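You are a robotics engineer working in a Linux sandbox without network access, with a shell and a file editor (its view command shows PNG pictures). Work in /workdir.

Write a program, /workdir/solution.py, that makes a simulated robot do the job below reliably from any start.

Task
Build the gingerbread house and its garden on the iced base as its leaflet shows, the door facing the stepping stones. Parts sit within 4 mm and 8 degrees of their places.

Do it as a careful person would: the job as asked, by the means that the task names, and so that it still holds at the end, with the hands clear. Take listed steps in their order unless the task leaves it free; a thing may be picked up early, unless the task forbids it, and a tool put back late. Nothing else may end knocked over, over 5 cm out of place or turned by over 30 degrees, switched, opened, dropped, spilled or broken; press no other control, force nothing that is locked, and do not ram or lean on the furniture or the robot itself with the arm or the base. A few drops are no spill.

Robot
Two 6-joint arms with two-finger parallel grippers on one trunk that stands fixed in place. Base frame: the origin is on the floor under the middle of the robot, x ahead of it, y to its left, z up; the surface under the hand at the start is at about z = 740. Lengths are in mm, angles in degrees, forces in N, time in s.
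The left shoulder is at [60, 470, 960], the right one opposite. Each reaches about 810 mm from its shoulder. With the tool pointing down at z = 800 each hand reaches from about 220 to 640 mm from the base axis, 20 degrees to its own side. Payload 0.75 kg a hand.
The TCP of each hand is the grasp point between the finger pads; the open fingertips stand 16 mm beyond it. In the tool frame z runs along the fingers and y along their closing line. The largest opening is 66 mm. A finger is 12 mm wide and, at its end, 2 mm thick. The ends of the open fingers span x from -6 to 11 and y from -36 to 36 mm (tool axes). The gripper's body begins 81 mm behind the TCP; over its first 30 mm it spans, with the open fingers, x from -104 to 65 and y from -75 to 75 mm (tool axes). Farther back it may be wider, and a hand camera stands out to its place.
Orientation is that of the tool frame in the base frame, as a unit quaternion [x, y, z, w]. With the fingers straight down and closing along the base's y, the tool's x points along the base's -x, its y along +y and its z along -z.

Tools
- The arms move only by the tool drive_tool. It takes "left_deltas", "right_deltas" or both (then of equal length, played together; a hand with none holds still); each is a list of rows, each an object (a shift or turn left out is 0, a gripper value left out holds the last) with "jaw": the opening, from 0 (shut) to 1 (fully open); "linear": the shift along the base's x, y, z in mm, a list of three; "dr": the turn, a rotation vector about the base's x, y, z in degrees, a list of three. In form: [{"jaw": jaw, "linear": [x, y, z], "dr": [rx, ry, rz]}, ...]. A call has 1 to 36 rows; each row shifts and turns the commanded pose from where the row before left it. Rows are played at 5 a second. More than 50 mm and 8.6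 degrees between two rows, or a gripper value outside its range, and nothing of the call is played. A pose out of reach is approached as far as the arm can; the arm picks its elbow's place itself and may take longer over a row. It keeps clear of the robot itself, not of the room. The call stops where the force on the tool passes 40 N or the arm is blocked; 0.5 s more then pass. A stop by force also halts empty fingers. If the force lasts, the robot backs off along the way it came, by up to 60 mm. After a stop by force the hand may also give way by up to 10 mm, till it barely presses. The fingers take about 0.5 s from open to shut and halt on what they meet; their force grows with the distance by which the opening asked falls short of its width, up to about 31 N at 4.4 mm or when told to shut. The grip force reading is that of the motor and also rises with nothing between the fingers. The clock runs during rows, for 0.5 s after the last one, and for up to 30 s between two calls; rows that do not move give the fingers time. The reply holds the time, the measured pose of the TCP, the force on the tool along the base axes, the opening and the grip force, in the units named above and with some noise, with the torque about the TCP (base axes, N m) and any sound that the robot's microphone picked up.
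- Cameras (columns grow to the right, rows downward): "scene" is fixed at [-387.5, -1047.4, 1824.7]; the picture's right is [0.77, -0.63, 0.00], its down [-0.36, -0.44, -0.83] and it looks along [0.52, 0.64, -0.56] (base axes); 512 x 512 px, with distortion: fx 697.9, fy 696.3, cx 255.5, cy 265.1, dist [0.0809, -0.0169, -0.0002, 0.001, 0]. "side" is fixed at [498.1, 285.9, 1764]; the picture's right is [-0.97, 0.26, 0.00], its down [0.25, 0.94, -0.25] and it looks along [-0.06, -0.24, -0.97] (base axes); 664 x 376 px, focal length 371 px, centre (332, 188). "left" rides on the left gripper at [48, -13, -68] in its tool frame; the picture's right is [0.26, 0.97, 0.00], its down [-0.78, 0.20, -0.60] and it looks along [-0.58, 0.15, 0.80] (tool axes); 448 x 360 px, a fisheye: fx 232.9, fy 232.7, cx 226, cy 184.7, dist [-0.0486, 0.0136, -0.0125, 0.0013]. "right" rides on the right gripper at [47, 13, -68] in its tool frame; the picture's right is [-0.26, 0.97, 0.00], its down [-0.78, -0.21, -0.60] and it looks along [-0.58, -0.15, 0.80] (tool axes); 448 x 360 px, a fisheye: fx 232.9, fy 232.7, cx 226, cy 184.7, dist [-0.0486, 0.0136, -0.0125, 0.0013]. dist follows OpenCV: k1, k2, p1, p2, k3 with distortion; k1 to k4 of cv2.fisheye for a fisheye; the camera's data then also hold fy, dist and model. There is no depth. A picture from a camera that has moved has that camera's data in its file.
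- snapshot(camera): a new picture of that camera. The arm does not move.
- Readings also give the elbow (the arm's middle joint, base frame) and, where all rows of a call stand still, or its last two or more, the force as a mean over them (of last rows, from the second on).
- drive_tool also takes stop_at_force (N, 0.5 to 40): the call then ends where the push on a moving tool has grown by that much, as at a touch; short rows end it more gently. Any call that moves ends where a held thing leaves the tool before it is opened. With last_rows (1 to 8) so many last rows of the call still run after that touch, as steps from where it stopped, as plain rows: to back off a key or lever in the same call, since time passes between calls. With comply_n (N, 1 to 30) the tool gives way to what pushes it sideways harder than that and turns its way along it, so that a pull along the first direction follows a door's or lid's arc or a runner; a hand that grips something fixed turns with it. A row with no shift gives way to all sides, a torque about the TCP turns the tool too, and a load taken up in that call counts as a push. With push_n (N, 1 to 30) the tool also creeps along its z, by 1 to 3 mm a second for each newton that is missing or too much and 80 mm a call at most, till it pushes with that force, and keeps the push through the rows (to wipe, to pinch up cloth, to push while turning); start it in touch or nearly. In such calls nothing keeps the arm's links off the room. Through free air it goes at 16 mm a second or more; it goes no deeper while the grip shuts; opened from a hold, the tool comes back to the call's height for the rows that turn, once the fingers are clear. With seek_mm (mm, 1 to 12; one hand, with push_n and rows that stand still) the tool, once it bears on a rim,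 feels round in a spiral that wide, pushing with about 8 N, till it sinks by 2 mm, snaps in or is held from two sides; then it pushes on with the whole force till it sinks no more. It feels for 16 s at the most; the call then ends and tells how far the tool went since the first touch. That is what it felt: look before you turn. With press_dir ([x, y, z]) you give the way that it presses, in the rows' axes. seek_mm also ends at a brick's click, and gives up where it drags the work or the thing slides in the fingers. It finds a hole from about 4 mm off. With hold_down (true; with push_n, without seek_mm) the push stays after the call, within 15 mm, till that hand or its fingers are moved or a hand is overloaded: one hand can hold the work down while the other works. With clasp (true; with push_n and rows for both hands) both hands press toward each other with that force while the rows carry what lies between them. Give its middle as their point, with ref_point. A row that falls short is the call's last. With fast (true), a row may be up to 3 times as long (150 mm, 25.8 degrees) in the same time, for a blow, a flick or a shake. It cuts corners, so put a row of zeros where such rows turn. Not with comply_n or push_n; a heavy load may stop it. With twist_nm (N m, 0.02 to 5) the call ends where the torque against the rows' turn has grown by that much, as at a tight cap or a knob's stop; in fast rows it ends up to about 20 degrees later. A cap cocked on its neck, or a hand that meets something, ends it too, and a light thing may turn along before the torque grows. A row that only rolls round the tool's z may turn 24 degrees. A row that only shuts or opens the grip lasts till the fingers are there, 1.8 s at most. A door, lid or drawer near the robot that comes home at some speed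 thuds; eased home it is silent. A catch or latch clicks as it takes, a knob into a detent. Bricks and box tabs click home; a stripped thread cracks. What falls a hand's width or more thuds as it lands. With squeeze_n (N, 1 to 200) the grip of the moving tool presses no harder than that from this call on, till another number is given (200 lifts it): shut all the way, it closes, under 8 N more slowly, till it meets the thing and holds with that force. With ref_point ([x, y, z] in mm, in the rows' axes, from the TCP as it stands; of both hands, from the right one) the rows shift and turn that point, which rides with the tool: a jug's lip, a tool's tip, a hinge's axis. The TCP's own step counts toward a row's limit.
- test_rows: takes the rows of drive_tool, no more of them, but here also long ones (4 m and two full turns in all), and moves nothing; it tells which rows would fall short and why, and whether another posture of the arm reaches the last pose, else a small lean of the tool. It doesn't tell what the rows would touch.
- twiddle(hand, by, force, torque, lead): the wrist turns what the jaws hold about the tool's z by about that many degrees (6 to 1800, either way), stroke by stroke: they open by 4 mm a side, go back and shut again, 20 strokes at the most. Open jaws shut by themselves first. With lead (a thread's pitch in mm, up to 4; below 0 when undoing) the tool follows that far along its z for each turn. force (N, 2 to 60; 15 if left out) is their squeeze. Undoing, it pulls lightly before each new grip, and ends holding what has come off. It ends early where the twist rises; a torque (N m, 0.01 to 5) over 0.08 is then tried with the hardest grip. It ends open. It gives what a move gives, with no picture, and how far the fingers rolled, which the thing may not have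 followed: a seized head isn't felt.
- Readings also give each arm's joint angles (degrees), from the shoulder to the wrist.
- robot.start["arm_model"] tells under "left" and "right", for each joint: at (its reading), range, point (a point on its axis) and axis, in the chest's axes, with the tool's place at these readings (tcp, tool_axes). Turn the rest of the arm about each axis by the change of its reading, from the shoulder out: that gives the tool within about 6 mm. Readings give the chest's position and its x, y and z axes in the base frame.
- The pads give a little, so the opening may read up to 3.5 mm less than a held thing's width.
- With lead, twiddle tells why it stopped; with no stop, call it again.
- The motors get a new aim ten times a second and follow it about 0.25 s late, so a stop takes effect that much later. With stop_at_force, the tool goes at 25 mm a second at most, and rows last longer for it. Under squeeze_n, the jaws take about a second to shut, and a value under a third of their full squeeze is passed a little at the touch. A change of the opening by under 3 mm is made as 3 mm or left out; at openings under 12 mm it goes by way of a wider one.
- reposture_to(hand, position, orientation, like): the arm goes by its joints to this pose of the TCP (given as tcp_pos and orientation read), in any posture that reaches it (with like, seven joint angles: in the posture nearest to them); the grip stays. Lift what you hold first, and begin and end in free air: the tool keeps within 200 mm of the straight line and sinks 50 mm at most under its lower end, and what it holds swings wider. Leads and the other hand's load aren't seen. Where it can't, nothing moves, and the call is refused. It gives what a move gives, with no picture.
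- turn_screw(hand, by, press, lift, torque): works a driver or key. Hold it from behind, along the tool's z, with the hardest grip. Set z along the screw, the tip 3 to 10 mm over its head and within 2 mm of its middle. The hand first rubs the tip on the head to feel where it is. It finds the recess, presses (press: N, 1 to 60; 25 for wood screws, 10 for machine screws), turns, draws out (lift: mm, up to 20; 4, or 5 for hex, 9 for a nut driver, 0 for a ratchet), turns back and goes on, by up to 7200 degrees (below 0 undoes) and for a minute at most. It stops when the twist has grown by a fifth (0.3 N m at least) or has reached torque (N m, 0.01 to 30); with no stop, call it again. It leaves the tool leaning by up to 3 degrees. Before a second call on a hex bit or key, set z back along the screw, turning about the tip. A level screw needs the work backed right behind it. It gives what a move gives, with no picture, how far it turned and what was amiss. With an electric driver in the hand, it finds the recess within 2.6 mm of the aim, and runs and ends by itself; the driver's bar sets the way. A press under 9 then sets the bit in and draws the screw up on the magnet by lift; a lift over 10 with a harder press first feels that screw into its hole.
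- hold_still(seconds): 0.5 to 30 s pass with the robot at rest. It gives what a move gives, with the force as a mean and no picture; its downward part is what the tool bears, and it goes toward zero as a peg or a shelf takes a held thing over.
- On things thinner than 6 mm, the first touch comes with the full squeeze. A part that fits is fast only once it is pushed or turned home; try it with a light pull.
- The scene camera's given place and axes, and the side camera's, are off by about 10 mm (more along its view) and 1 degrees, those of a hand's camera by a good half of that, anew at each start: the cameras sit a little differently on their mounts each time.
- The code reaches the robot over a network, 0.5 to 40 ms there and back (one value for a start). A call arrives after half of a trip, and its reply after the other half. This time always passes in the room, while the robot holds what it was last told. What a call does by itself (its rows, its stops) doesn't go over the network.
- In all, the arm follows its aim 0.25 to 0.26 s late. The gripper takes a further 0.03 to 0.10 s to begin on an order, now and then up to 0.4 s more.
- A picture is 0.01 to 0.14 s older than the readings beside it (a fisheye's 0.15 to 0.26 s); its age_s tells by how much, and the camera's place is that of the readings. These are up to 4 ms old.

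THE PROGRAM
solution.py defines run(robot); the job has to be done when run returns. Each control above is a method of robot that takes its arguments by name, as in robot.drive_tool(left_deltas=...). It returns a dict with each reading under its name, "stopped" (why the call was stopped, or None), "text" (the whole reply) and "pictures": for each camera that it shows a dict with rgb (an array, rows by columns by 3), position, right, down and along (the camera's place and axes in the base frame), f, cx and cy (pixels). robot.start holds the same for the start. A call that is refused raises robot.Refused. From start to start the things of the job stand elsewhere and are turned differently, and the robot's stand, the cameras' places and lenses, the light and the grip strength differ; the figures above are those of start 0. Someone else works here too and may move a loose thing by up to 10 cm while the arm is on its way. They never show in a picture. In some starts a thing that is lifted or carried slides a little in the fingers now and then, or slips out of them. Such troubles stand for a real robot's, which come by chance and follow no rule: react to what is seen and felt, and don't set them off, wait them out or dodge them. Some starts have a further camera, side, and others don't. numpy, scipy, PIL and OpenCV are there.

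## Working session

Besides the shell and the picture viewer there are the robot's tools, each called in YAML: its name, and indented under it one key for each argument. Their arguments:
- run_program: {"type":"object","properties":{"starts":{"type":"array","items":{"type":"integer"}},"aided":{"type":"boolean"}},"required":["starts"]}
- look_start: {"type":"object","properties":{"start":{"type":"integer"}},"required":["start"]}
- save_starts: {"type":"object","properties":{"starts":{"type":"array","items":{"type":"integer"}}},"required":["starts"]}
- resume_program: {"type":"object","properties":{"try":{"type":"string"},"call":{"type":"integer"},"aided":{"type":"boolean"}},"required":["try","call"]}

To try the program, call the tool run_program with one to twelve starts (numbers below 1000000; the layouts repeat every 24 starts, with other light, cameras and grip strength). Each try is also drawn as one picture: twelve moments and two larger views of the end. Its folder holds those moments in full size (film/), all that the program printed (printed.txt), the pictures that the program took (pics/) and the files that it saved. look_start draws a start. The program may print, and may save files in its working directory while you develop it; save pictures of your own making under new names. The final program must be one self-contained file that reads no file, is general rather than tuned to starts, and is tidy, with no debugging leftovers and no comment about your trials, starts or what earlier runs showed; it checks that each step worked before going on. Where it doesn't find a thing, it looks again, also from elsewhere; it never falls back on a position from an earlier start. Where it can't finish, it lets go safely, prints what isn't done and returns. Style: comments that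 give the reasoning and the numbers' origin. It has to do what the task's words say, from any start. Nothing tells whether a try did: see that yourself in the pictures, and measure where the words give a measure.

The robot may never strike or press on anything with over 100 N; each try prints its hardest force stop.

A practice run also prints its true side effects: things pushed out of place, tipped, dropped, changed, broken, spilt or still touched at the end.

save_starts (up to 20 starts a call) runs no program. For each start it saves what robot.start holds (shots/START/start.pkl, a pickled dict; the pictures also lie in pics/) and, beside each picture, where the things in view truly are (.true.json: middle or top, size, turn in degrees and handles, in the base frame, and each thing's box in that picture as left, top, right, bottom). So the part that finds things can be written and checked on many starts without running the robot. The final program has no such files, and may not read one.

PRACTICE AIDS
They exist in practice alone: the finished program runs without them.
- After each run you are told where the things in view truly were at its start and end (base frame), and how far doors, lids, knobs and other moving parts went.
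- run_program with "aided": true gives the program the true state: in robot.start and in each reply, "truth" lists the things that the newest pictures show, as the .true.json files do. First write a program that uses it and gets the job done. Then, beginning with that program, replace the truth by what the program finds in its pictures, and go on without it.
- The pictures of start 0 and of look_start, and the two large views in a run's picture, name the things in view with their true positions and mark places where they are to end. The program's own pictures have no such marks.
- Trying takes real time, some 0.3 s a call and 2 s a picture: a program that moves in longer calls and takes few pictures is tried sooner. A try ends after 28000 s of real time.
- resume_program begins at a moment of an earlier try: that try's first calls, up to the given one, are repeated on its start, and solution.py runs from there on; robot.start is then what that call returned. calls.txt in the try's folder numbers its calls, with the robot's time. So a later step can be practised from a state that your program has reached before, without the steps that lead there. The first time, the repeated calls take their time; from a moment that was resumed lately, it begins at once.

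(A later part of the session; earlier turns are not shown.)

```bash
cd /workdir; cat src/k_plan.py
```

```text
# ---------------------------------------------------------------------------------------------
# Planning: which hand takes a part and how, and where the holders must stand for that
# ---------------------------------------------------------------------------------------------
# Costs are in rough units of risk; an endless cost means that it cannot be done.

BACK = 42.0   # the hand comes and goes along its fingers from this far
HAND_OVER, RELAY = 6.0, 9.0
# The heights over its seat at which a part can catch on something: the rim of a slot or hole,
# the walls' top and the ends of the two notches, the footed tree's tips and the end of its slit,
# the stem's pin. A roof and the candy stick are just laid on.
GATES = {kind: [SLOT_DEPTH] for kind in RESTS}
GATES.update({'window gable': [51, 27.7, 23], 'door gable': [51, 27.7, 23],
              'pointed tree': [58, 29], 'stem': [HOLE_DEPTH], 'lollipop': [HOLE_DEPTH, 10],
              'cap': [8], 'roof': [], 'candy stick': []})
ENTRY = {kind: max(gates, default=5) for kind, gates in GATES.items()}
FOOT = {'wall': 54, 'footed tree': 15, 'fence': 25}   # half the length that goes into a slot
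# What rests on a part of each kind.
BEARS = {'wall': ('window gable', 'door gable'), 'window gable': ('roof',), 'door gable': ('roof',),
         'roof': ('candy stick',), 'footed tree': ('pointed tree',), 'stem': ('cap',)}


def entry_tilt(kind):
    """The tilt that lifts one end of a plate's foot 8 mm over the other; 0 if it has no foot."""
    return np.degrees(np.arcsin(4 / FOOT.get(kind, np.inf)))


def strain(arm, tools, rise=25.0, flattest=65.0):
    """The cost of working at tool poses, by how near the joints come to their limits."""
    costs = np.full(tools.shape[:-2], np.inf)
    steep = angle_between(tools[..., :3, 2], -Z) < flattest   # or the wrist would touch the table
    tools = tools[steep]
    slack = np.min([arm.slack(poses) for poses in
                    (tools, tools @ shift(z=-BACK), raised(tools, rise))], axis=0)
    costs[steep] = np.where(slack > 0, 7 * np.exp(-slack / 12) + 2 + 2 * tools[:, 2, 2], np.inf)
    return costs


def crowding(tools, widths, things, clearance=gap_to, least=0.3):
    """The cost of working at tool poses, by how near the slightly opened hand comes to things.

    Fingertips may all but touch what a part lies on. Farther back the hand is less well known
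    and swings wider, so it keeps up to 8 mm more, also on its way in and out.
    """
    body = np.vstack([BODY + [0, 0, -back, 8] for back in (0, 25, 50)])
    fingers = hand_balls(widths + 7)[..., :-len(BODY), :]
    fingers[..., 3] += np.clip(0.14 * (TIP_Z - 12 - fingers[..., 2]), 0, 7)
    balls = np.concatenate([carried(tools, fingers), carried(tools, body)], -2)
    gaps = clearance(balls, things) if len(tools) else np.zeros(0)
    return np.where(gaps > least, 4 * np.exp(-gaps / 2.5), np.inf)


def laying_costs(kind):
    """For each grasp: nothing if the part can be laid on the table with it, else a high cost."""
    tools = GRASPS[kind].around(RESTS[kind][0])
    lowest = carried(tools, hand_balls(GRASPS[kind].widths[:, None] + 7)) @ [0, 0, 1, -1]
    return np.where(((tools[..., 2, 2] < -0.62) & (lowest.min(-1) > -0.5)).any(1), 0.0, 30.0)


LAYING = {kind: laying_costs(kind) for kind in RESTS}


def best_pass(held, width, grasps, costs, able=True):
    """The cheapest grasp for the other hand that keeps clear of a hand at `held` on the part."""
    tools = grasps.around(shift())
    able = able & (angle_between(tools[..., :3, 2], held[:3, 2]) > 55)
    costs = np.where(able, costs[:, None], np.inf)
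    giver = carried(held, hand_balls(width + 16))
    giver[-len(BODY):, 3] += 8
    order = np.argsort(costs, axis=None)[:min(np.isfinite(costs).sum(), 600)]
    for batch in np.array_split(order, len(order) // 40 + 1) if len(order) else []:
        rows, columns = np.unravel_index(batch, costs.shape)
        takers = carried(tools[rows, columns], hand_balls(grasps.widths[rows] + 16))
        gaps = ball_gaps(takers, giver)
        total = np.where(gaps > 3.5, costs[rows, columns] + 4 * np.exp(-gaps / 5), np.inf)
        for best in np.argsort(total)[:np.isfinite(total).sum()]:
            tool = tools[rows[best], columns[best]]
            backed = np.array([takers[best] - BACK * tool[:, 2], takers[best] + BACK * held[:, 2]])
            if ball_gaps(backed, giver).min() > 14:   # the gap opens as either hand backs off
                return total[best], tool, grasps.widths[rows[best]]
    return np.inf, None, None


def swept(holder, step):
    """Points on a holder's rim all along a shift."""
    x, y = SOLIDS[holder.kind][0].size[:2]
    rim = along(np.array([(x, -y), (x, y), (-x, y), (-x, -y), (x, -y)]), 12)[0]
    rim = np.vstack([rim, np.transpose(grid((-x, x), (-y, y)))])
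    rim = apply(holder.pose, np.insert(rim, 2, 3, axis=1))
    return rim + np.linspace(0, 1, int(norm(step) / 12) + 2)[:, None, None] * step


class Planner(Surveyor):
    def __init__(self, robot):
        super().__init__(robot)
        self.seatings = self.ways_to_seat()

    @staticmethod
    def ways_to_seat():
        """For each part of the leaflet: its grasps, in the base's frame, that the rest leaves free."""
        built, seatings = [Thing('base', shift())], []
        for kind, seat in PARTS:
            grasps = GRASPS[kind]
            tools = grasps.around(seat)
            rows, columns = np.nonzero(tools[..., 2, 2] < -0.55)
            costs = crowding(tools[rows, columns], grasps.widths[rows], built) + grasps.costs[rows]
            costs += unseen(kind, inverse(grasps.tools[rows]), 0.25)
            keep = np.flatnonzero(costs < costs.min() + 4)
            keep = np.random.default_rng(0).permutation(keep)[:220]   # a sample tells enough
            seatings.append((rows[keep], tools[rows, columns][keep], costs[keep]))
            built.append(Thing(kind, seat))
        return seatings

    def built(self):
        """The parts that are built in, in the leaflet's order."""
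        return sorted((thing for thing in self.things if thing.seat is not None),
                      key=lambda thing: [kind for kind, _ in PARTS].index(thing.kind))

    def empty(self, seat):
        return all(norm((seat - thing.seat)[:3, 3]) > 1 for thing in self.built())

    def todo(self):
        return [(kind, seat) for kind, seat in PARTS if self.empty(seat)]

    def loose(self, kind):
        return [thing for thing in self.standing() if thing.kind == kind and thing.seat is None]

    def effort(self, arm, tools, widths, but, rise=25.0, held=False):
        """The cost for an arm to work at tool poses among all standing things but one.

        A part that is held already may have slid, and is allowed more than a plan is: if the
        fingertips land first, it drops the last 2 mm.
        """
        costs = strain(arm, tools, rise, 73.0 if held else 64.0)
        able = np.isfinite(costs)
        if able.any():
            forearms = carried(arm.links(arm.solve(tools[able]))[2], FOREARM_BALLS)
            costs[able] += np.where(self.clearance(forearms, self.standing(but)) > 10, 0, np.inf)
            costs[able] += crowding(tools[able], np.broadcast_to(widths, able.shape)[able],
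                                    self.standing(but), self.clearance, -2.0 if held else 0.3)
        return costs

    def offers(self, arm, kind, pose, but=None, rise=25.0, extra=0.0):
        """The costs, by grasp and symmetry, for an arm to hold a part at a pose."""
        grasps = GRASPS[kind]
        costs = np.outer(grasps.costs + extra, np.ones(len(SYMMETRY[kind])))
        rows = np.isfinite(costs[:, 0])
        costs[rows] += self.effort(arm, grasps.around(pose)[rows], grasps.widths[rows, None], but,
                                   rise)
        return costs

    def seat_costs(self, kind, seat):
        """For each arm, the cost of seating a part with each grasp."""
        extra = unseen(kind, inverse(GRASPS[kind].tools), 0.25)
        return {arm: self.offers(arm, kind, self.base.pose @ seat, None, ENTRY[kind] + 25, extra).min(1)
                for arm in self.arms}

    def plan_pick(self, things, seat_costs):
        """The cheapest way to get one of these parts on its way: (thing, arm, grasp, width)."""
        best = (np.inf, None)
        for thing, arm in itertools.product(things, self.arms):
            grasps, costs = GRASPS[thing.kind], self.offers(arm, thing.kind, thing.pose, thing)
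            tools = grasps.around(shift())[np.arange(len(costs)), costs.argmin(1)]
            costs, passed = costs.min(1), seat_costs[self.other(arm)]
            least = min(each.min() for each in seat_costs.values())
            totals = costs + np.minimum(seat_costs[arm], least + 25 + LAYING[thing.kind])
            for row in np.argsort(costs)[:160] if thing.kind in PLATES else []:
                if costs[row] + HAND_OVER + passed.min() >= min(totals.min(), best[0]):
                    break
                totals[row] = min(totals[row], costs[row] + HAND_OVER
                                  + best_pass(tools[row], grasps.widths[row], grasps, passed)[0])
            totals += self.whim(len(totals))
            row = totals.argmin()
            if totals[row] < best[0]:
                best = totals[row], (thing, arm, tools[row], grasps.widths[row])
        return best[1]

    def plan_seating(self, arm, pose):
        """The cost of putting the load down at a pose, and the like pose that suits its hold best."""
        poses = pose @ SYMMETRY[arm.load.kind]
        tools = poses @ inverse(arm.hold)
        costs = self.effort(arm, tools, arm.width, None, ENTRY[arm.load.kind] + 15, True)
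        if norm(pose[:3, 3] - arm.load.pose[:3, 3]) < 80:   # so near, it had best not turn much
            costs += angle_between(poses[:, :3, :2].sum(-1), arm.load.pose[:3, :2].sum(-1)) / 10
        return costs.min(), poses[costs.argmin()]

    def plan_entry(self, arm, pose):
        """The poses by which the load goes down into its seat: for each stage a list of them.

        A slot leaves 0.6 mm of play to each side, no more than the arm scatters. So a plate goes
        in with one corner first, which needs a true aim only across the slot. It then slides up
        to the slot's end and is set level, guided by the slot.
        """
        if arm.load.kind in FALL:   # as far down as the fingers stay clear
            poses = shift(z=span(-4, 3, 0.5)) @ pose
            room = gap_to(carried(poses @ inverse(arm.hold), hand_balls(arm.gap)), self.standing())
            return [[poses[np.argmax(room >= min(1.5, room[-1]))]]]
        foot = FOOT.get(arm.load.kind)
        stages = [[raised(pose, gate - 4)] for gate in GATES[arm.load.kind]]
        if foot:
            shares = np.array([1, -1, 0.5, -0.5, 0.01])
            sides, tilts = np.sign(shares), shares * entry_tilt(arm.load.kind)
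            inside, at_end = (stages[0][0] @ shift(sides * (foot + gap)) @ turn(1, tilts)
                              @ shift(-sides * foot) for gap in (-2.5, 2))
            costs = self.effort(arm, inside @ inverse(arm.hold), arm.width, None)
            best = np.argmin(np.minimum(costs, 50) - 6 * np.abs(shares))
            stages = [[inside[best]], [at_end[best], stages[0][0] @ shift(2 * sides[best])]]
        return stages + [[raised(pose, -2)]]

    def plan_pass(self, arm, seat_costs, taker_only=False):
        """The other hand's grasp on the load: one that seats it, or else lets it be passed back."""
        grasps, held, taker = GRASPS[arm.load.kind], inverse(arm.hold), self.other(arm)
        able = True
        if taker_only:   # the load stays where it is
            tools = grasps.around(arm.load.pose) @ shift(z=[0, -BACK - 15])[:, None, None]
            able = (taker.slack(tools) > 0).all(0)
            able[able] = (self.room_to_meet(arm.balls(), taker.balls(taker.solve(tools[:, able]), 22))
                          > -10).all(0)
        _, tool, width = best_pass(held, arm.width, grasps, seat_costs[taker], able)
        costs = grasps.costs.copy()
        for _ in range(40 if tool is None else 0):
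            _, tool, width = best_pass(held, arm.width, grasps, costs, able)
            if tool is None or best_pass(tool, width, grasps, seat_costs[arm])[1] is not None:
                break
            like = angle_between(grasps.around(shift())[..., :3, 2], tool[:3, 2]).min(1) < 5
            costs[like] = np.inf
        if tool is None:
            raise Trouble(f'the {arm.load.kind} cannot be passed on')
        return tool, width

    def room_to_meet(self, giving, taking):
        """What a taker's balls have to spare from the room, and either forearm from the other arm."""
        forearm = slice(-len(FOREARM_BALLS), None)
        return np.min([self.clearance(taking, self.standing()) - self.ROOMY - 5,
                       ball_gaps(taking[..., forearm, :], giving) - self.ALOOF,
                       ball_gaps(taking, giving[forearm]) - self.ALOOF], axis=0)

    def plan_meeting(self, arm, grasp, width):
        """Where a hand holds its load out for the other's grasp: low, and not over the house."""
        taker = self.other(arm)
        x, y, z, bearing, tilt, roll = grid((270, 350, 430, 510), span(-180, 180, 90), (880, 940),
                                            span(15, 105, 30), (30, 50, 70, 90), span(0, 330, 30))
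        gives = shift(x, y, z) @ aim(arm.sign * bearing, tilt, roll)
        takes = gives @ arm.hold @ grasp
        slack = np.min([each.slack(poses @ shift(z=-back)) for back in (0, BACK + 15)
                        for each, poses in ((arm, gives), (taker, takes))], axis=0)
        costs = 7 * np.exp(-slack / 12) + (z - 880) / 60
        costs += 3 * (self.base.distance(np.c_[x, y, 0 * z + TABLE + 9], 30) < 30)
        costs += np.abs(arm.solve(gives) - arm.q).max(1) / 90 + self.whim(len(gives))
        for i in np.argsort(np.where(slack > 3, costs, np.inf))[:min((slack > 3).sum(), 400)]:
            backs = shift(z=[0, -BACK - 15, -BACK - 40])
            giving = arm.balls(arm.solve(gives[i] @ backs), OPEN)
            taking = taker.balls(taker.solve(takes[i] @ backs), OPEN)
            if (self.clearance(giving, self.standing()).min() > self.ROOMY + 5
                    and self.room_to_meet(giving[0], taking).min() > 0):
                return gives[i]
        raise Trouble('the hands have nowhere to meet')

    def plan_put_down(self, arm, seat_costs=None, keep_off=()):
        """A free spot for the load, from where it can be taken to its seat (if costs are given)."""
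        load, things = arm.load, self.standing() + list(keep_off)
        rests = [moved(rest, -apply(rest, load.middle) * [1, 1, 0]) for rest in RESTS[load.kind]]
        x, y = grid(span(210, 700, 25), span(self.right_end + 30, self.left_end - 30, 25))
        spots = np.c_[x, y, 0 * x + TABLE + 8]
        spots = spots[np.all([thing.distance(spots) > 35 for thing in things], axis=0)]
        takers = [each for each in self.arms if seat_costs and np.isfinite(seat_costs[each]).any()]
        far = {each: norm(spots - each.shoulder) for each in self.arms}
        remote = np.maximum(far[arm], np.min([far[each] for each in takers or [arm]], axis=0))
        spots, offers = spots[np.argsort(np.abs(remote - 520) + 30 * self.whim(len(spots)))], []
        # If the load has slid far into the hand, it has to fall the last bit.
        for fall, spot, rest in itertools.product((0, 5, 12, 25), spots[:90], rests):
            poses = flat(*spot[:2], span(0, 330, 30), TABLE + fall) @ rest
            balls = carried(poses, PART_BALLS[load.kind])
            x, y = balls[..., 0], balls[..., 1]
            inside = ((x > 205) & (y > self.right_end + 30) & (y < self.left_end - 20)).all(1)
            for pose in poses[inside & (gap_to(balls, things) > 26)]:
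                cost, pose = self.plan_seating(arm, pose)
                if np.isfinite(cost) and takers:
                    cost += min(self.offers(each, load.kind, pose, extra=seat_costs[each]).min()
                                for each in takers)
                if np.isfinite(cost):
                    offers.append((cost + 30 * (rest is not rests[0]) + 2 * fall, raised(pose, -fall)))
            if len(offers) > 40:
                break
        if not offers:
            raise Trouble(f'no free spot for the {load.kind}')
        return min(offers, key=lambda offer: offer[0])[1]

    def rack_places(self, kind):
        """Poses in the rack's slots that are free for a plate."""
        room = 90 - SOLIDS[kind][0].size[0]
        poses = self.rack.pose @ flat(*grid(RACK_SLOTS, np.linspace(-room, room, 3)), 90, RACK_FLOOR)
        return poses[gap_to(carried(poses, PART_BALLS[kind]), self.riders(self.rack)) > 5]

    def riders(self, holder):
        """The things that stand in or lie on a holder."""
        return [thing for thing in self.standing(holder) if thing.kind in RESTS
                and holder.distance(np.r_[thing.centre[:2], TABLE + 9][None], 1)[0] <= 0
                and thing.centre[2] > TABLE + 18]

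    def in_the_way(self, holder, step, others):
        """The things that a holder would come too near on a shift."""
        rim, hits = swept(holder, step), []
        for thing in others:
            gaps = thing.distance(np.vstack([rim, rim + 11 * Z]), 30).min(1)
            if gaps.min() < (min(14.0, gaps[0] - 1.5) if thing.kind not in RESTS else 22.0):
                hits.append(thing)
        return hits

    def plan_site(self, holder, costs_at, keep_off=()):
        """The best shift for a holder. Loose parts in its way count against it."""
        x, y = grid(span(-300, 60, 20), span(-160, 160, 20))
        steps = np.c_[x, y, 0 * x]
        others = self.standing(holder, *self.riders(holder)) + list(keep_off)
        near, right, _ = swept(holder, 0 * Z)[0].min(0)
        # It stays clear of the robot's platform, of the table's end and of the work on the left.
        steps = steps[(x >= min(205 - near, 0)) & (y >= min(self.right_end - right, 0))
                      & (y <= max(self.left_end - 110 - holder.centre[1], 0))]
        hits = [self.in_the_way(holder, step, others) if norm(step) else [] for step in steps]
        able = [i for i, hit in enumerate(hits) if all(thing.kind in RESTS for thing in hit)]
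        costs = costs_at(shift(*steps[able].T) @ holder.pose) + [
            RELAY * len(hits[i]) + norm(steps[i]) / 40 + 5 * (norm(steps[i]) > 0) for i in able]
        return steps[able[costs.argmin()]]

    def rack_costs(self):
        """Gives the cost, for poses of the rack, of taking its plates out. Any miss costs 100."""
        ways = []
        for thing in self.riders(self.rack):
            costs = np.repeat(GRASPS[thing.kind].costs, len(SYMMETRY[thing.kind]))
            tools = GRASPS[thing.kind].around(thing.pose).reshape(-1, 4, 4)
            widths = np.repeat(GRASPS[thing.kind].widths, len(SYMMETRY[thing.kind]))
            steep = tools[:, 2, 2] < -0.6
            costs = costs[steep] + crowding(tools[steep], widths[steep], [self.rack])
            ways.append(inverse(self.rack.pose) @ tools[steep][costs < costs.min() + 1.5])
        return lambda poses: sum((np.minimum(strain(self.arms[0], poses[:, None] @ tools).min(1), 100)
                                  for tools in ways), np.zeros(len(poses)))

    def base_costs(self):
        """Gives the cost, for poses of the base, of building the rest. Any miss costs 100."""
        jobs, left = [], {kind: itertools.cycle(self.loose(kind) or [None]) for kind in RESTS}
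        for (kind, seat), seating in zip(PARTS, self.seatings):
            if self.empty(seat):
                thing = next(left[kind])
                picks = [strain(arm, GRASPS[kind].around(thing.pose)).min(1) if thing else
                         np.zeros(len(GRASPS[kind].costs)) for arm in self.arms]
                detour = min(np.min(picks), 7) + (HAND_OVER if kind in PLATES else RELAY + 6)
                jobs.append((ENTRY[kind] + 25, seating, np.minimum(picks, detour)))

        def costs_at(poses):
            total = np.zeros(len(poses))
            for rise, (rows, tools, costs), picks in jobs:
                tools = poses[:, None] @ tools
                room = self.clearance(carried(tools, BODY[[0, 6, 9, 12]]), []) > 8
                total += np.min([np.where(room, strain(arm, tools, rise) + costs + pick[rows], 100)
                                 for arm, pick in zip(self.arms, picks)], axis=(0, 2)).clip(0, 100)
            return total
        return costs_at

    def plan_drag(self, holder, step):
        """The arm, and the pose in a free slot, with which to drag a holder by a step."""
        slots = SLOTS if holder is self.base else [(x, 0, 8.2, 186) for x in RACK_SLOTS]
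        top = SOLIDS[holder.kind][-1].half[-1, 1]
        tools = []
        for x, y, length, width in slots:
            reach = max(length, width) / 2 - 13
            place, tilt, roll = grid(np.linspace(-reach, reach, int(reach / 5) + 1),
                                     span(-45, 45, 15), (0, 180))
            tools.append(flat(x, y, 90 * (width > length), top) @ shift(place) @ aim(0, tilt, roll))
        tools = holder.pose @ np.vstack(tools)
        # Pulled off its middle, a holder swings round; pushed from behind, it swerves.
        lever = (tools[:, :3, 3] - holder.centre) @ np.transpose([unit(step), np.cross(Z, unit(step))])
        costs = np.abs(lever[:, 1]) / 6 + np.maximum(-lever[:, 0], 0) / 12
        tools, others = tools @ fingertips(), self.standing(holder)
        costs += crowding(raised(tools, -3), np.zeros(len(tools)), others, self.clearance)
        costs += crowding(moved(tools, step), np.zeros(len(tools)),
                          self.standing(holder, *self.riders(holder)), self.clearance)
        costs = np.array([costs + strain(arm, tools) + strain(arm, moved(tools, step + 25 * unit(step)))
                          + self.whim(len(tools)) for arm in self.arms])
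        if not np.isfinite(costs.min()):
            raise Trouble(f'no slot of the {holder.kind} is in reach')
        side, best = np.unravel_index(costs.argmin(), costs.shape)
        return self.arms[side], tools[best]
```

```bash
cd /workdir; cat src/l_handle.py
```

```text
# ---------------------------------------------------------------------------------------------
# Handling
# ---------------------------------------------------------------------------------------------

class Handler(Planner):
    """Single actions. Each checks its outcome and raises Trouble if that is not as meant."""

    def opening(self, tool, width, things):
        """The widest handy opening that keeps the fingers off the neighbours."""
        gaps = np.minimum(width + np.array([26, 20, 15, 11, 7]), OPEN)
        room = self.clearance(carried(tool, hand_balls(gaps)), things)
        return gaps[np.argmax(room >= min(room[-1] - 0.5, 5))]

    def close_on(self, arm, thing, grasp, width):
        """Go in along the fingers, in steps too short to harm what they may land on, and shut them."""
        tool, gap, shared = thing.pose @ grasp, arm.gap, self.other(arm).load is thing
        for back, pace, within in ((BACK - 6, 10, 2.5), (25, 8, 4), (14, 8, 1.8), (0, 5, 1.4)):
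            goal = tool @ shift(z=-back)
            arm.glide(goal, pace)
            arm.settle(goal, within)
            blocked = (inverse(goal) @ arm.pose)[2, 3] < -4.5
            if blocked:
                break
        if blocked or not arm.shut_on(thing.kind, width, shared):
            arm.grip(gap)
            arm.glide(tool @ shift(z=-BACK))
            thing.lost = not shared
            raise Trouble(f'the {thing.kind} was missed')
        arm.load, arm.hold, arm.grasp, arm.width = thing, inverse(grasp), grasp, width
        thing.seat, arm.faults = None, 0

    def let_go(self, arm, gap=None):
        """Take the tension out of the arm, open, and back off along the fingers."""
        gap, other = gap or self.opening(arm.pose, arm.width, self.standing()), self.other(arm)
        arm.follow(arm.q[None], free=False)
        thing, arm.load = arm.load, None
        arm.grip(gap)
        if other.load is thing and thing.kind in PLATES:
            other.grip(0, 200)
        arm.glide(arm.pose @ shift(z=-BACK - 8), 7)

    def lift(self, arm):
        """Raise a load by 24 mm: straight up, or if it lay, on a slant that shuns what is built."""
        ways = 24 * np.vstack([Z, Z + 0.6 * turn(2, span(0, 330, 30))[:, :3, 0]])
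        steps = np.multiply.outer([0.4, 1], np.c_[ways, np.zeros(len(ways))])
        balls = arm.balls()[:-len(FOREARM_BALLS)] + steps[:, :, None]
        room = np.minimum(gap_to(balls, self.built()).min(0), 10)
        best = 0 if arm.load.pose[2, 2] > 0.7 else np.argmax(room > room.max() - 1.5)
        arm.glide(moved(arm.pose, ways[best]), 6)

    def pick(self, thing, arm, grasp, width, trust):
        """Take a part up, unless a last look speaks against its pose and that is not trusted."""
        tool = thing.pose @ grasp
        self.travel(arm, tool @ shift(z=-BACK), self.opening(tool, width, self.standing(thing)))
        leaning = upright(thing.kind, thing.pose)
        fit = self.refit(thing.kind, thing.pose, [self.snap(arm)], [thing], [1 if leaning else 0.5])
        if fit.share > 0.4 and misfit(thing, fit.pose)[0] < (14 if leaning else 5):
            thing.pose = fit.pose
        elif fit.count > 15 and not trust:
            return False
        self.close_on(arm, thing, grasp, width)
        self.lift(arm)
        self.gauge(arm, [self.snap(arm)])
        return True

    def gauge(self, arm, views):
        """Measure how the load sits in the hand; returns whether it was made out."""
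        if arm.load.kind == 'lollipop':
            fit = self.fit_held_lollipop(arm, views[0])
        else:
            fit = self.fit_held(arm, views)
        if fit.match > 0.4:
            arm.hold, arm.load.pose = inverse(arm.pose) @ fit.pose, fit.pose
        return fit.match > 0.4

    def fit_held(self, arm, views):
        """A load can slide and turn between the pads."""
        kind, pads, fits = arm.load.kind, shift(TIP_X, 0, 8), []
        slip = difference(pads, arm.hold @ arm.grasp @ pads)
        spread = np.array([2, 1, 2, 3, 4, 3])
        if kind in ('candy stick', 'stem') or kind in PLATES and arm.width < 8:
            # Its faces lie flush with the pads, whatever earlier pictures have made of it.
            slip, spread = slip * [1, 0, 1, 0, 1, 0], np.array([2, 0.8, 2, 0.9, 3, 0.9])
        guess = arm.pose @ pads @ nudge(slip) @ inverse(arm.grasp @ pads)
        for loose in (1, 2, 4, 8):
            fits.append(Fit(kind, guess, views, spread * [loose, 1, loose, 1, loose, 1],
                            self.standing(), arm.pose @ pads))
            if fits[-1].match > (0.65 if loose < 4 else 0.4):
                break
        return max(fits, key=lambda fit: fit.match - 0.04 * fits.index(fit))

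    def fit_held_lollipop(self, arm, view):
        """Its ball rolls any way between the pads. It takes the hand's own camera: from farther
        off, the stick's end is not told from the hole under it.
        """
        def fit(pose, swing):
            return Fit('lollipop', pose, [view], [1.5, 1, 1.5, swing, swing, swing], self.standing(),
                       moved(arm.pose, (pose - arm.pose)[:3, 3]), HELD_LOLLIPOP)

        pose = arm.load.pose
        best, tries = fit(pose, 3), [(pose, 8, 0.05), (pose, 18, 0.1)]
        score = best.match
        if score < 0.4 and not unseen('lollipop', arm.hold):   # its stick is not where it should be
            bearing, tilt = grid(span(-120, 120, 30), span(20, 110, 30))
            ways = arm.pose @ shift(*arm.hold[:3, 3]) @ turn(2, bearing) @ turn(1, tilt - 180)
            tries += [(way, 12, 0.2) for way in ways]
        for guess, swing, handicap in tries:   # the looser a fit, the better it has to match
            if score + handicap < 0.7:
                other = fit(fit(guess, swing).pose, 3)
                if other.match - handicap > score:
                    best, score = other, other.match - handicap
        return best

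    def hand_over(self, giver, seat_costs):
        taker, thing = self.other(giver), giver.load
        grasp, width = self.plan_pass(giver, seat_costs)
        self.travel(giver, self.plan_meeting(giver, grasp, width))
        views, bound = [self.snap(giver)], taker.solve(thing.pose @ grasp)

        def wish(ways, q):
            return across(giver.pose, 0)(ways, q) + np.abs(q - bound).max(1) / 45

        with contextlib.suppress(Trouble):
            views.append(self.look(thing.centre, [taker], (170, 220, 280, 350), wish, [thing], False))
        self.gauge(giver, views)
        grasp, width = self.plan_pass(giver, seat_costs, taker_only=True)
        self.travel(taker, thing.pose @ grasp @ shift(z=-BACK - 15), width + 16, shoo=False)
        self.close_on(taker, thing, grasp, width)
        self.let_go(giver, giver.width + 16)
        taker.check_load()

    def put_down(self, arm, pose):
        """Set the load down on the table or in the rack. If the fingers get there first, it falls
        the last bit.
        """
        def tool(height):
            tool = pose @ inverse(arm.hold)
            lowest = np.min(carried(tool, hand_balls(arm.gap)) @ [0, 0, 1, -1])
            return raised(tool, height + max(TABLE - lowest, 0))

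        thing = arm.load
        self.travel(arm, tool(25))
        views = [self.snap(arm)]
        self.gauge(arm, views)
        if upright(thing.kind, pose):   # feel for the slot, farther to its sides each time
            rack = self.fit('rack', self.rack.pose, views, [self.rack], 0.5).pose
            for pose in rack @ inverse(self.rack.pose) @ pose @ shift(y=[0, 1, -1, 2, -2, 3, -3]):
                arm.glide(tool(15), 4)
                arm.settle(tool(15), 1.2)
                arm.glide(tool(6), 3, free=False)
                if (arm.pose - tool(6))[2, 3] < 2.6:
                    break
            else:
                raise Trouble(f'the {thing.kind} does not go into the rack')
        arm.glide(tool(5), 6)
        arm.glide(tool(-1.5), 3, free=False)
        self.let_go(arm)
        thing.pose = pose

    def put_away(self, arm):
        """A step toward a free hand. A plate held by its faces cannot be laid flat: it is racked."""
        kind = arm.load.kind
        if kind not in PLATES or arm.width > 8:
            return self.put_down(arm, self.plan_put_down(arm))
        places = self.rack_places(kind)
        cost, pose = min((self.plan_seating(arm, place) for place in places),
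                         key=lambda offer: offer[0] + self.whim())
        if np.isfinite(cost):
            return self.put_down(arm, pose)
        return self.hand_over(arm, {each: np.min([self.offers(each, kind, place).min(1)
                                                  for place in places], axis=0) for each in self.arms})

    def sight_base(self, views):
        """Follow the base if it has moved; then take each view's own error out by it."""
        loads = [arm.load for arm in self.arms if arm.load]
        fit = self.fit('base', self.base.pose, views, [self.base])
        if fit.match < 0.4 and fit.count > 30 + 40 * self.setbacks:   # a glimpse may mislead
            raise Trouble('the base is no longer where it was')
        if fit.match > 0.4 and fit.count > 30:
            self.place_base(flat(*fit.pose[:2, 3], yaw_of(fit.pose), self.base.pose[2, 3]))
        for view in views:
            fit = Fit('base', self.base.pose, [view], [0.7, 0.7, 0.7, 0.15, 0.15, 0.15],
                      self.standing(self.base) + loads)
            view.pose = self.base.pose @ inverse(fit.pose) @ view.pose

    def watch(self, arm, watchers, seat=None):
        """Bring the base's pose and the load's up to date; returns whether the load was made out.

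        After a catch at a seat, also see that what the load is to rest on still stands.
        """
        views = [self.snap(each) for each in watchers]
        self.sight_base(views)
        for thing in self.bearers(arm.load.kind, seat) if seat is not None else ():
            fit = self.refit(thing.kind, thing.pose, views, [thing], [1])
            if fit.count > 25 and (fit.match < 0.3 or misfit(thing, fit.pose)[1] > 9):
                raise Trouble(f'the {thing.kind} has been knocked')
        return self.gauge(arm, views)

    def lower(self, arm, seat, watchers, catches):
        """One try at bringing the load down into its seat. Where it catches, it bears only with
        what 4 mm of the soft arm give, some 3 N, and the pictures show that it has stayed behind.
        """
        # The pictures may mislead by some tenths of a millimetre: the aim spirals outward.
        load, stray = arm.load, 0.35 * np.sqrt(catches) * turn(2, 137.5 * catches)[:3, 0]
        stages = [inverse(self.base.pose) @ np.array(poses)
                  for poses in self.plan_entry(arm, moved(self.base.pose @ seat, stray))]
        feet = load.middle + np.outer([1, -1], FOOT.get(load.kind, 0) * X)
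        feet -= load.size[2] * Z * bool(GATES[load.kind])

        def tool(place, height=0):
            return raised(self.base.pose @ place, height) @ inverse(arm.hold)

        # A move down through free air tells the friction for the last bit, which goes the same way.
        arm.glide(tool(stages[0][0], 16), 5)
        arm.glide(tool(stages[0][0], 7), 4)
        arm.settle(tool(stages[0][0], 7), 1.3)
        for places in stages:
            for place in places:
                arm.glide(tool(place), 5 if ENTRY[load.kind] > 20 else 3, free=False)
            vital = load.kind in PLATES or load.kind == 'lollipop' and places is stages[0]
            if not self.watch(arm, watchers) and vital:
                return False
            heights, aims = (apply(each, feet)[:, 2] for each in (load.pose, self.base.pose @ place))
            behind = (heights - aims)[aims < aims.min() + 1].max()
            if behind > (4.5 if places is stages[-1] else 2.4):
                return False
        aside = norm((load.centre - apply(self.base.pose @ seat, load.middle))[:2])
        return (aside < (min(1.6 + 0.4 * catches, 3) if load.kind == 'roof' else 3)   # it has no guide
                and misfit(load, self.base.pose @ seat)[1] < (10 if load.kind in ('cap', 'lollipop') else 6))

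    def seat(self, arm, seat):
        """Build the load in at its seat on the base, and return pictures of it.

        If the load turns out to sit wrong in the hand for that, it is kept and there are none.
        """
        thing, helper, entry = arm.load, self.other(arm), ENTRY[arm.load.kind]
        hover = entry + (26 if thing.kind == 'lollipop' else 13)   # its end shows apart from the hole
        arm.faults += 1

        def suits(most=180.0):
            nonlocal seat
            cost, pose = self.plan_seating(arm, self.base.pose @ seat)
            seat = inverse(self.base.pose) @ pose
            return (np.isfinite(cost + unseen(thing.kind, arm.hold))
                    and norm(difference(thing.pose, pose)[3:]) <= most)

        def tool(height):
            return raised(self.base.pose @ seat @ inverse(arm.hold), height)

        # First from above all that is built, in case the base was moved meanwhile.
        suits()
        top = max(each.centre[2] + 50 for each in [self.base, *self.riders(self.base)])
        self.travel(arm, arm.lifted(tool(0), max(top - (self.base.pose @ seat)[2, 3], entry + 25)))
        seen = self.watch(arm, [arm])
        if not suits() or thing.kind == 'lollipop' and not seen:
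            return []
        self.travel(arm, tool(hover))
        tilted = self.base.pose @ seat @ turn(1, entry_tilt(thing.kind) * np.array([-1, 0, 1]))
        arm.claim = arm.solve(np.array([*tilted @ inverse(arm.hold), tool(0) @ shift(z=-BACK)]))
        target = apply(self.base.pose @ seat, PART_BALLS[thing.kind][:, :3]) + entry * Z
        wish = from_side(tool(0)[:3] @ arm.hold[:, 2], 0.1) if thing.kind == 'roof' else across(tool(0))
        watchers = [arm]
        try:
            with contextlib.suppress(Trouble):
                watchers.append(self.post(target, [helper], wish=wish, but=[thing], shoo=False))
            for catches in range(12):
                seen = self.watch(arm, watchers, seat if catches else None)
                if not suits(25) or thing.kind == 'lollipop' and not seen:
                    return []
                if self.lower(arm, seat, watchers, catches):
                    self.let_go(arm)
                    thing.seat, thing.pose = seat, self.base.pose @ seat
                    return [self.snap(each) for each in watchers]
                arm.glide(raised(arm.pose, hover - (arm.pose - tool(0))[2, 3]), 5, free=False)
                arm.anchor()
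            arm.faults += 1
            raise Trouble(f'the {thing.kind} does not go in')
        finally:
            arm.claim = None

    def bearers(self, kind, seat):
        """The built-in parts on which a part at this seat rests."""
        return [thing for thing in self.built()
                if kind in BEARS.get(thing.kind, ()) and norm((thing.seat - seat)[:2, 3]) < 62]

    def drag(self, holder, step):
        """Wedge the shut fingertips into a free slot and draw the holder along with them."""
        arm, tool = self.plan_drag(holder, step)
        self.travel(arm, tool @ shift(z=-BACK), 0)
        fit = self.fit(holder.kind, holder.pose, [self.snap(arm)], [holder], 0.5)
        if fit.match < 0.3:
            raise Trouble(f'the {holder.kind} is no longer where it was')
        tool = fit.pose @ inverse(holder.pose) @ tool
        arm.glide(raised(tool, 9))
        arm.settle(raised(tool, 9), 1.2)
        arm.glide(raised(tool, -9), 4, free=False)   # the tips wedge some 5 mm deep, under about 5 N
        start, lead = arm.pose, np.zeros(3)
        shares = [*np.linspace(0, 1, int(norm(step) / 20) + 2)[1:], 1, 1]
        try:
            for share in shares if start[2, 3] < tool[2, 3] - 1 else ():
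                goal = moved(tool, share * step)
                arm.play([arm.order_for(arm.solve(raised(moved(goal, lead), -12)))], lag=90)
                # The soft arm trails by some 25 mm; the order leads it by as much.
                lead = np.clip(lead + 0.5 * (goal - arm.pose)[:3, 3] * [1, 1, 0], -40, 40)
        except Trouble:   # it has jammed; the rest of the way is planned anew
            self.idle += 3
        self.shift_holder(holder, moved(holder.pose, (arm.pose - start)[:3, 3] * [1, 1, 0]))
        arm.anchor()
        arm.glide(raised(arm.pose, 30), 6)

    def shift_holder(self, holder, pose):
        for thing in self.riders(holder):
            thing.pose = pose @ inverse(holder.pose) @ thing.pose
        holder.pose = pose
```

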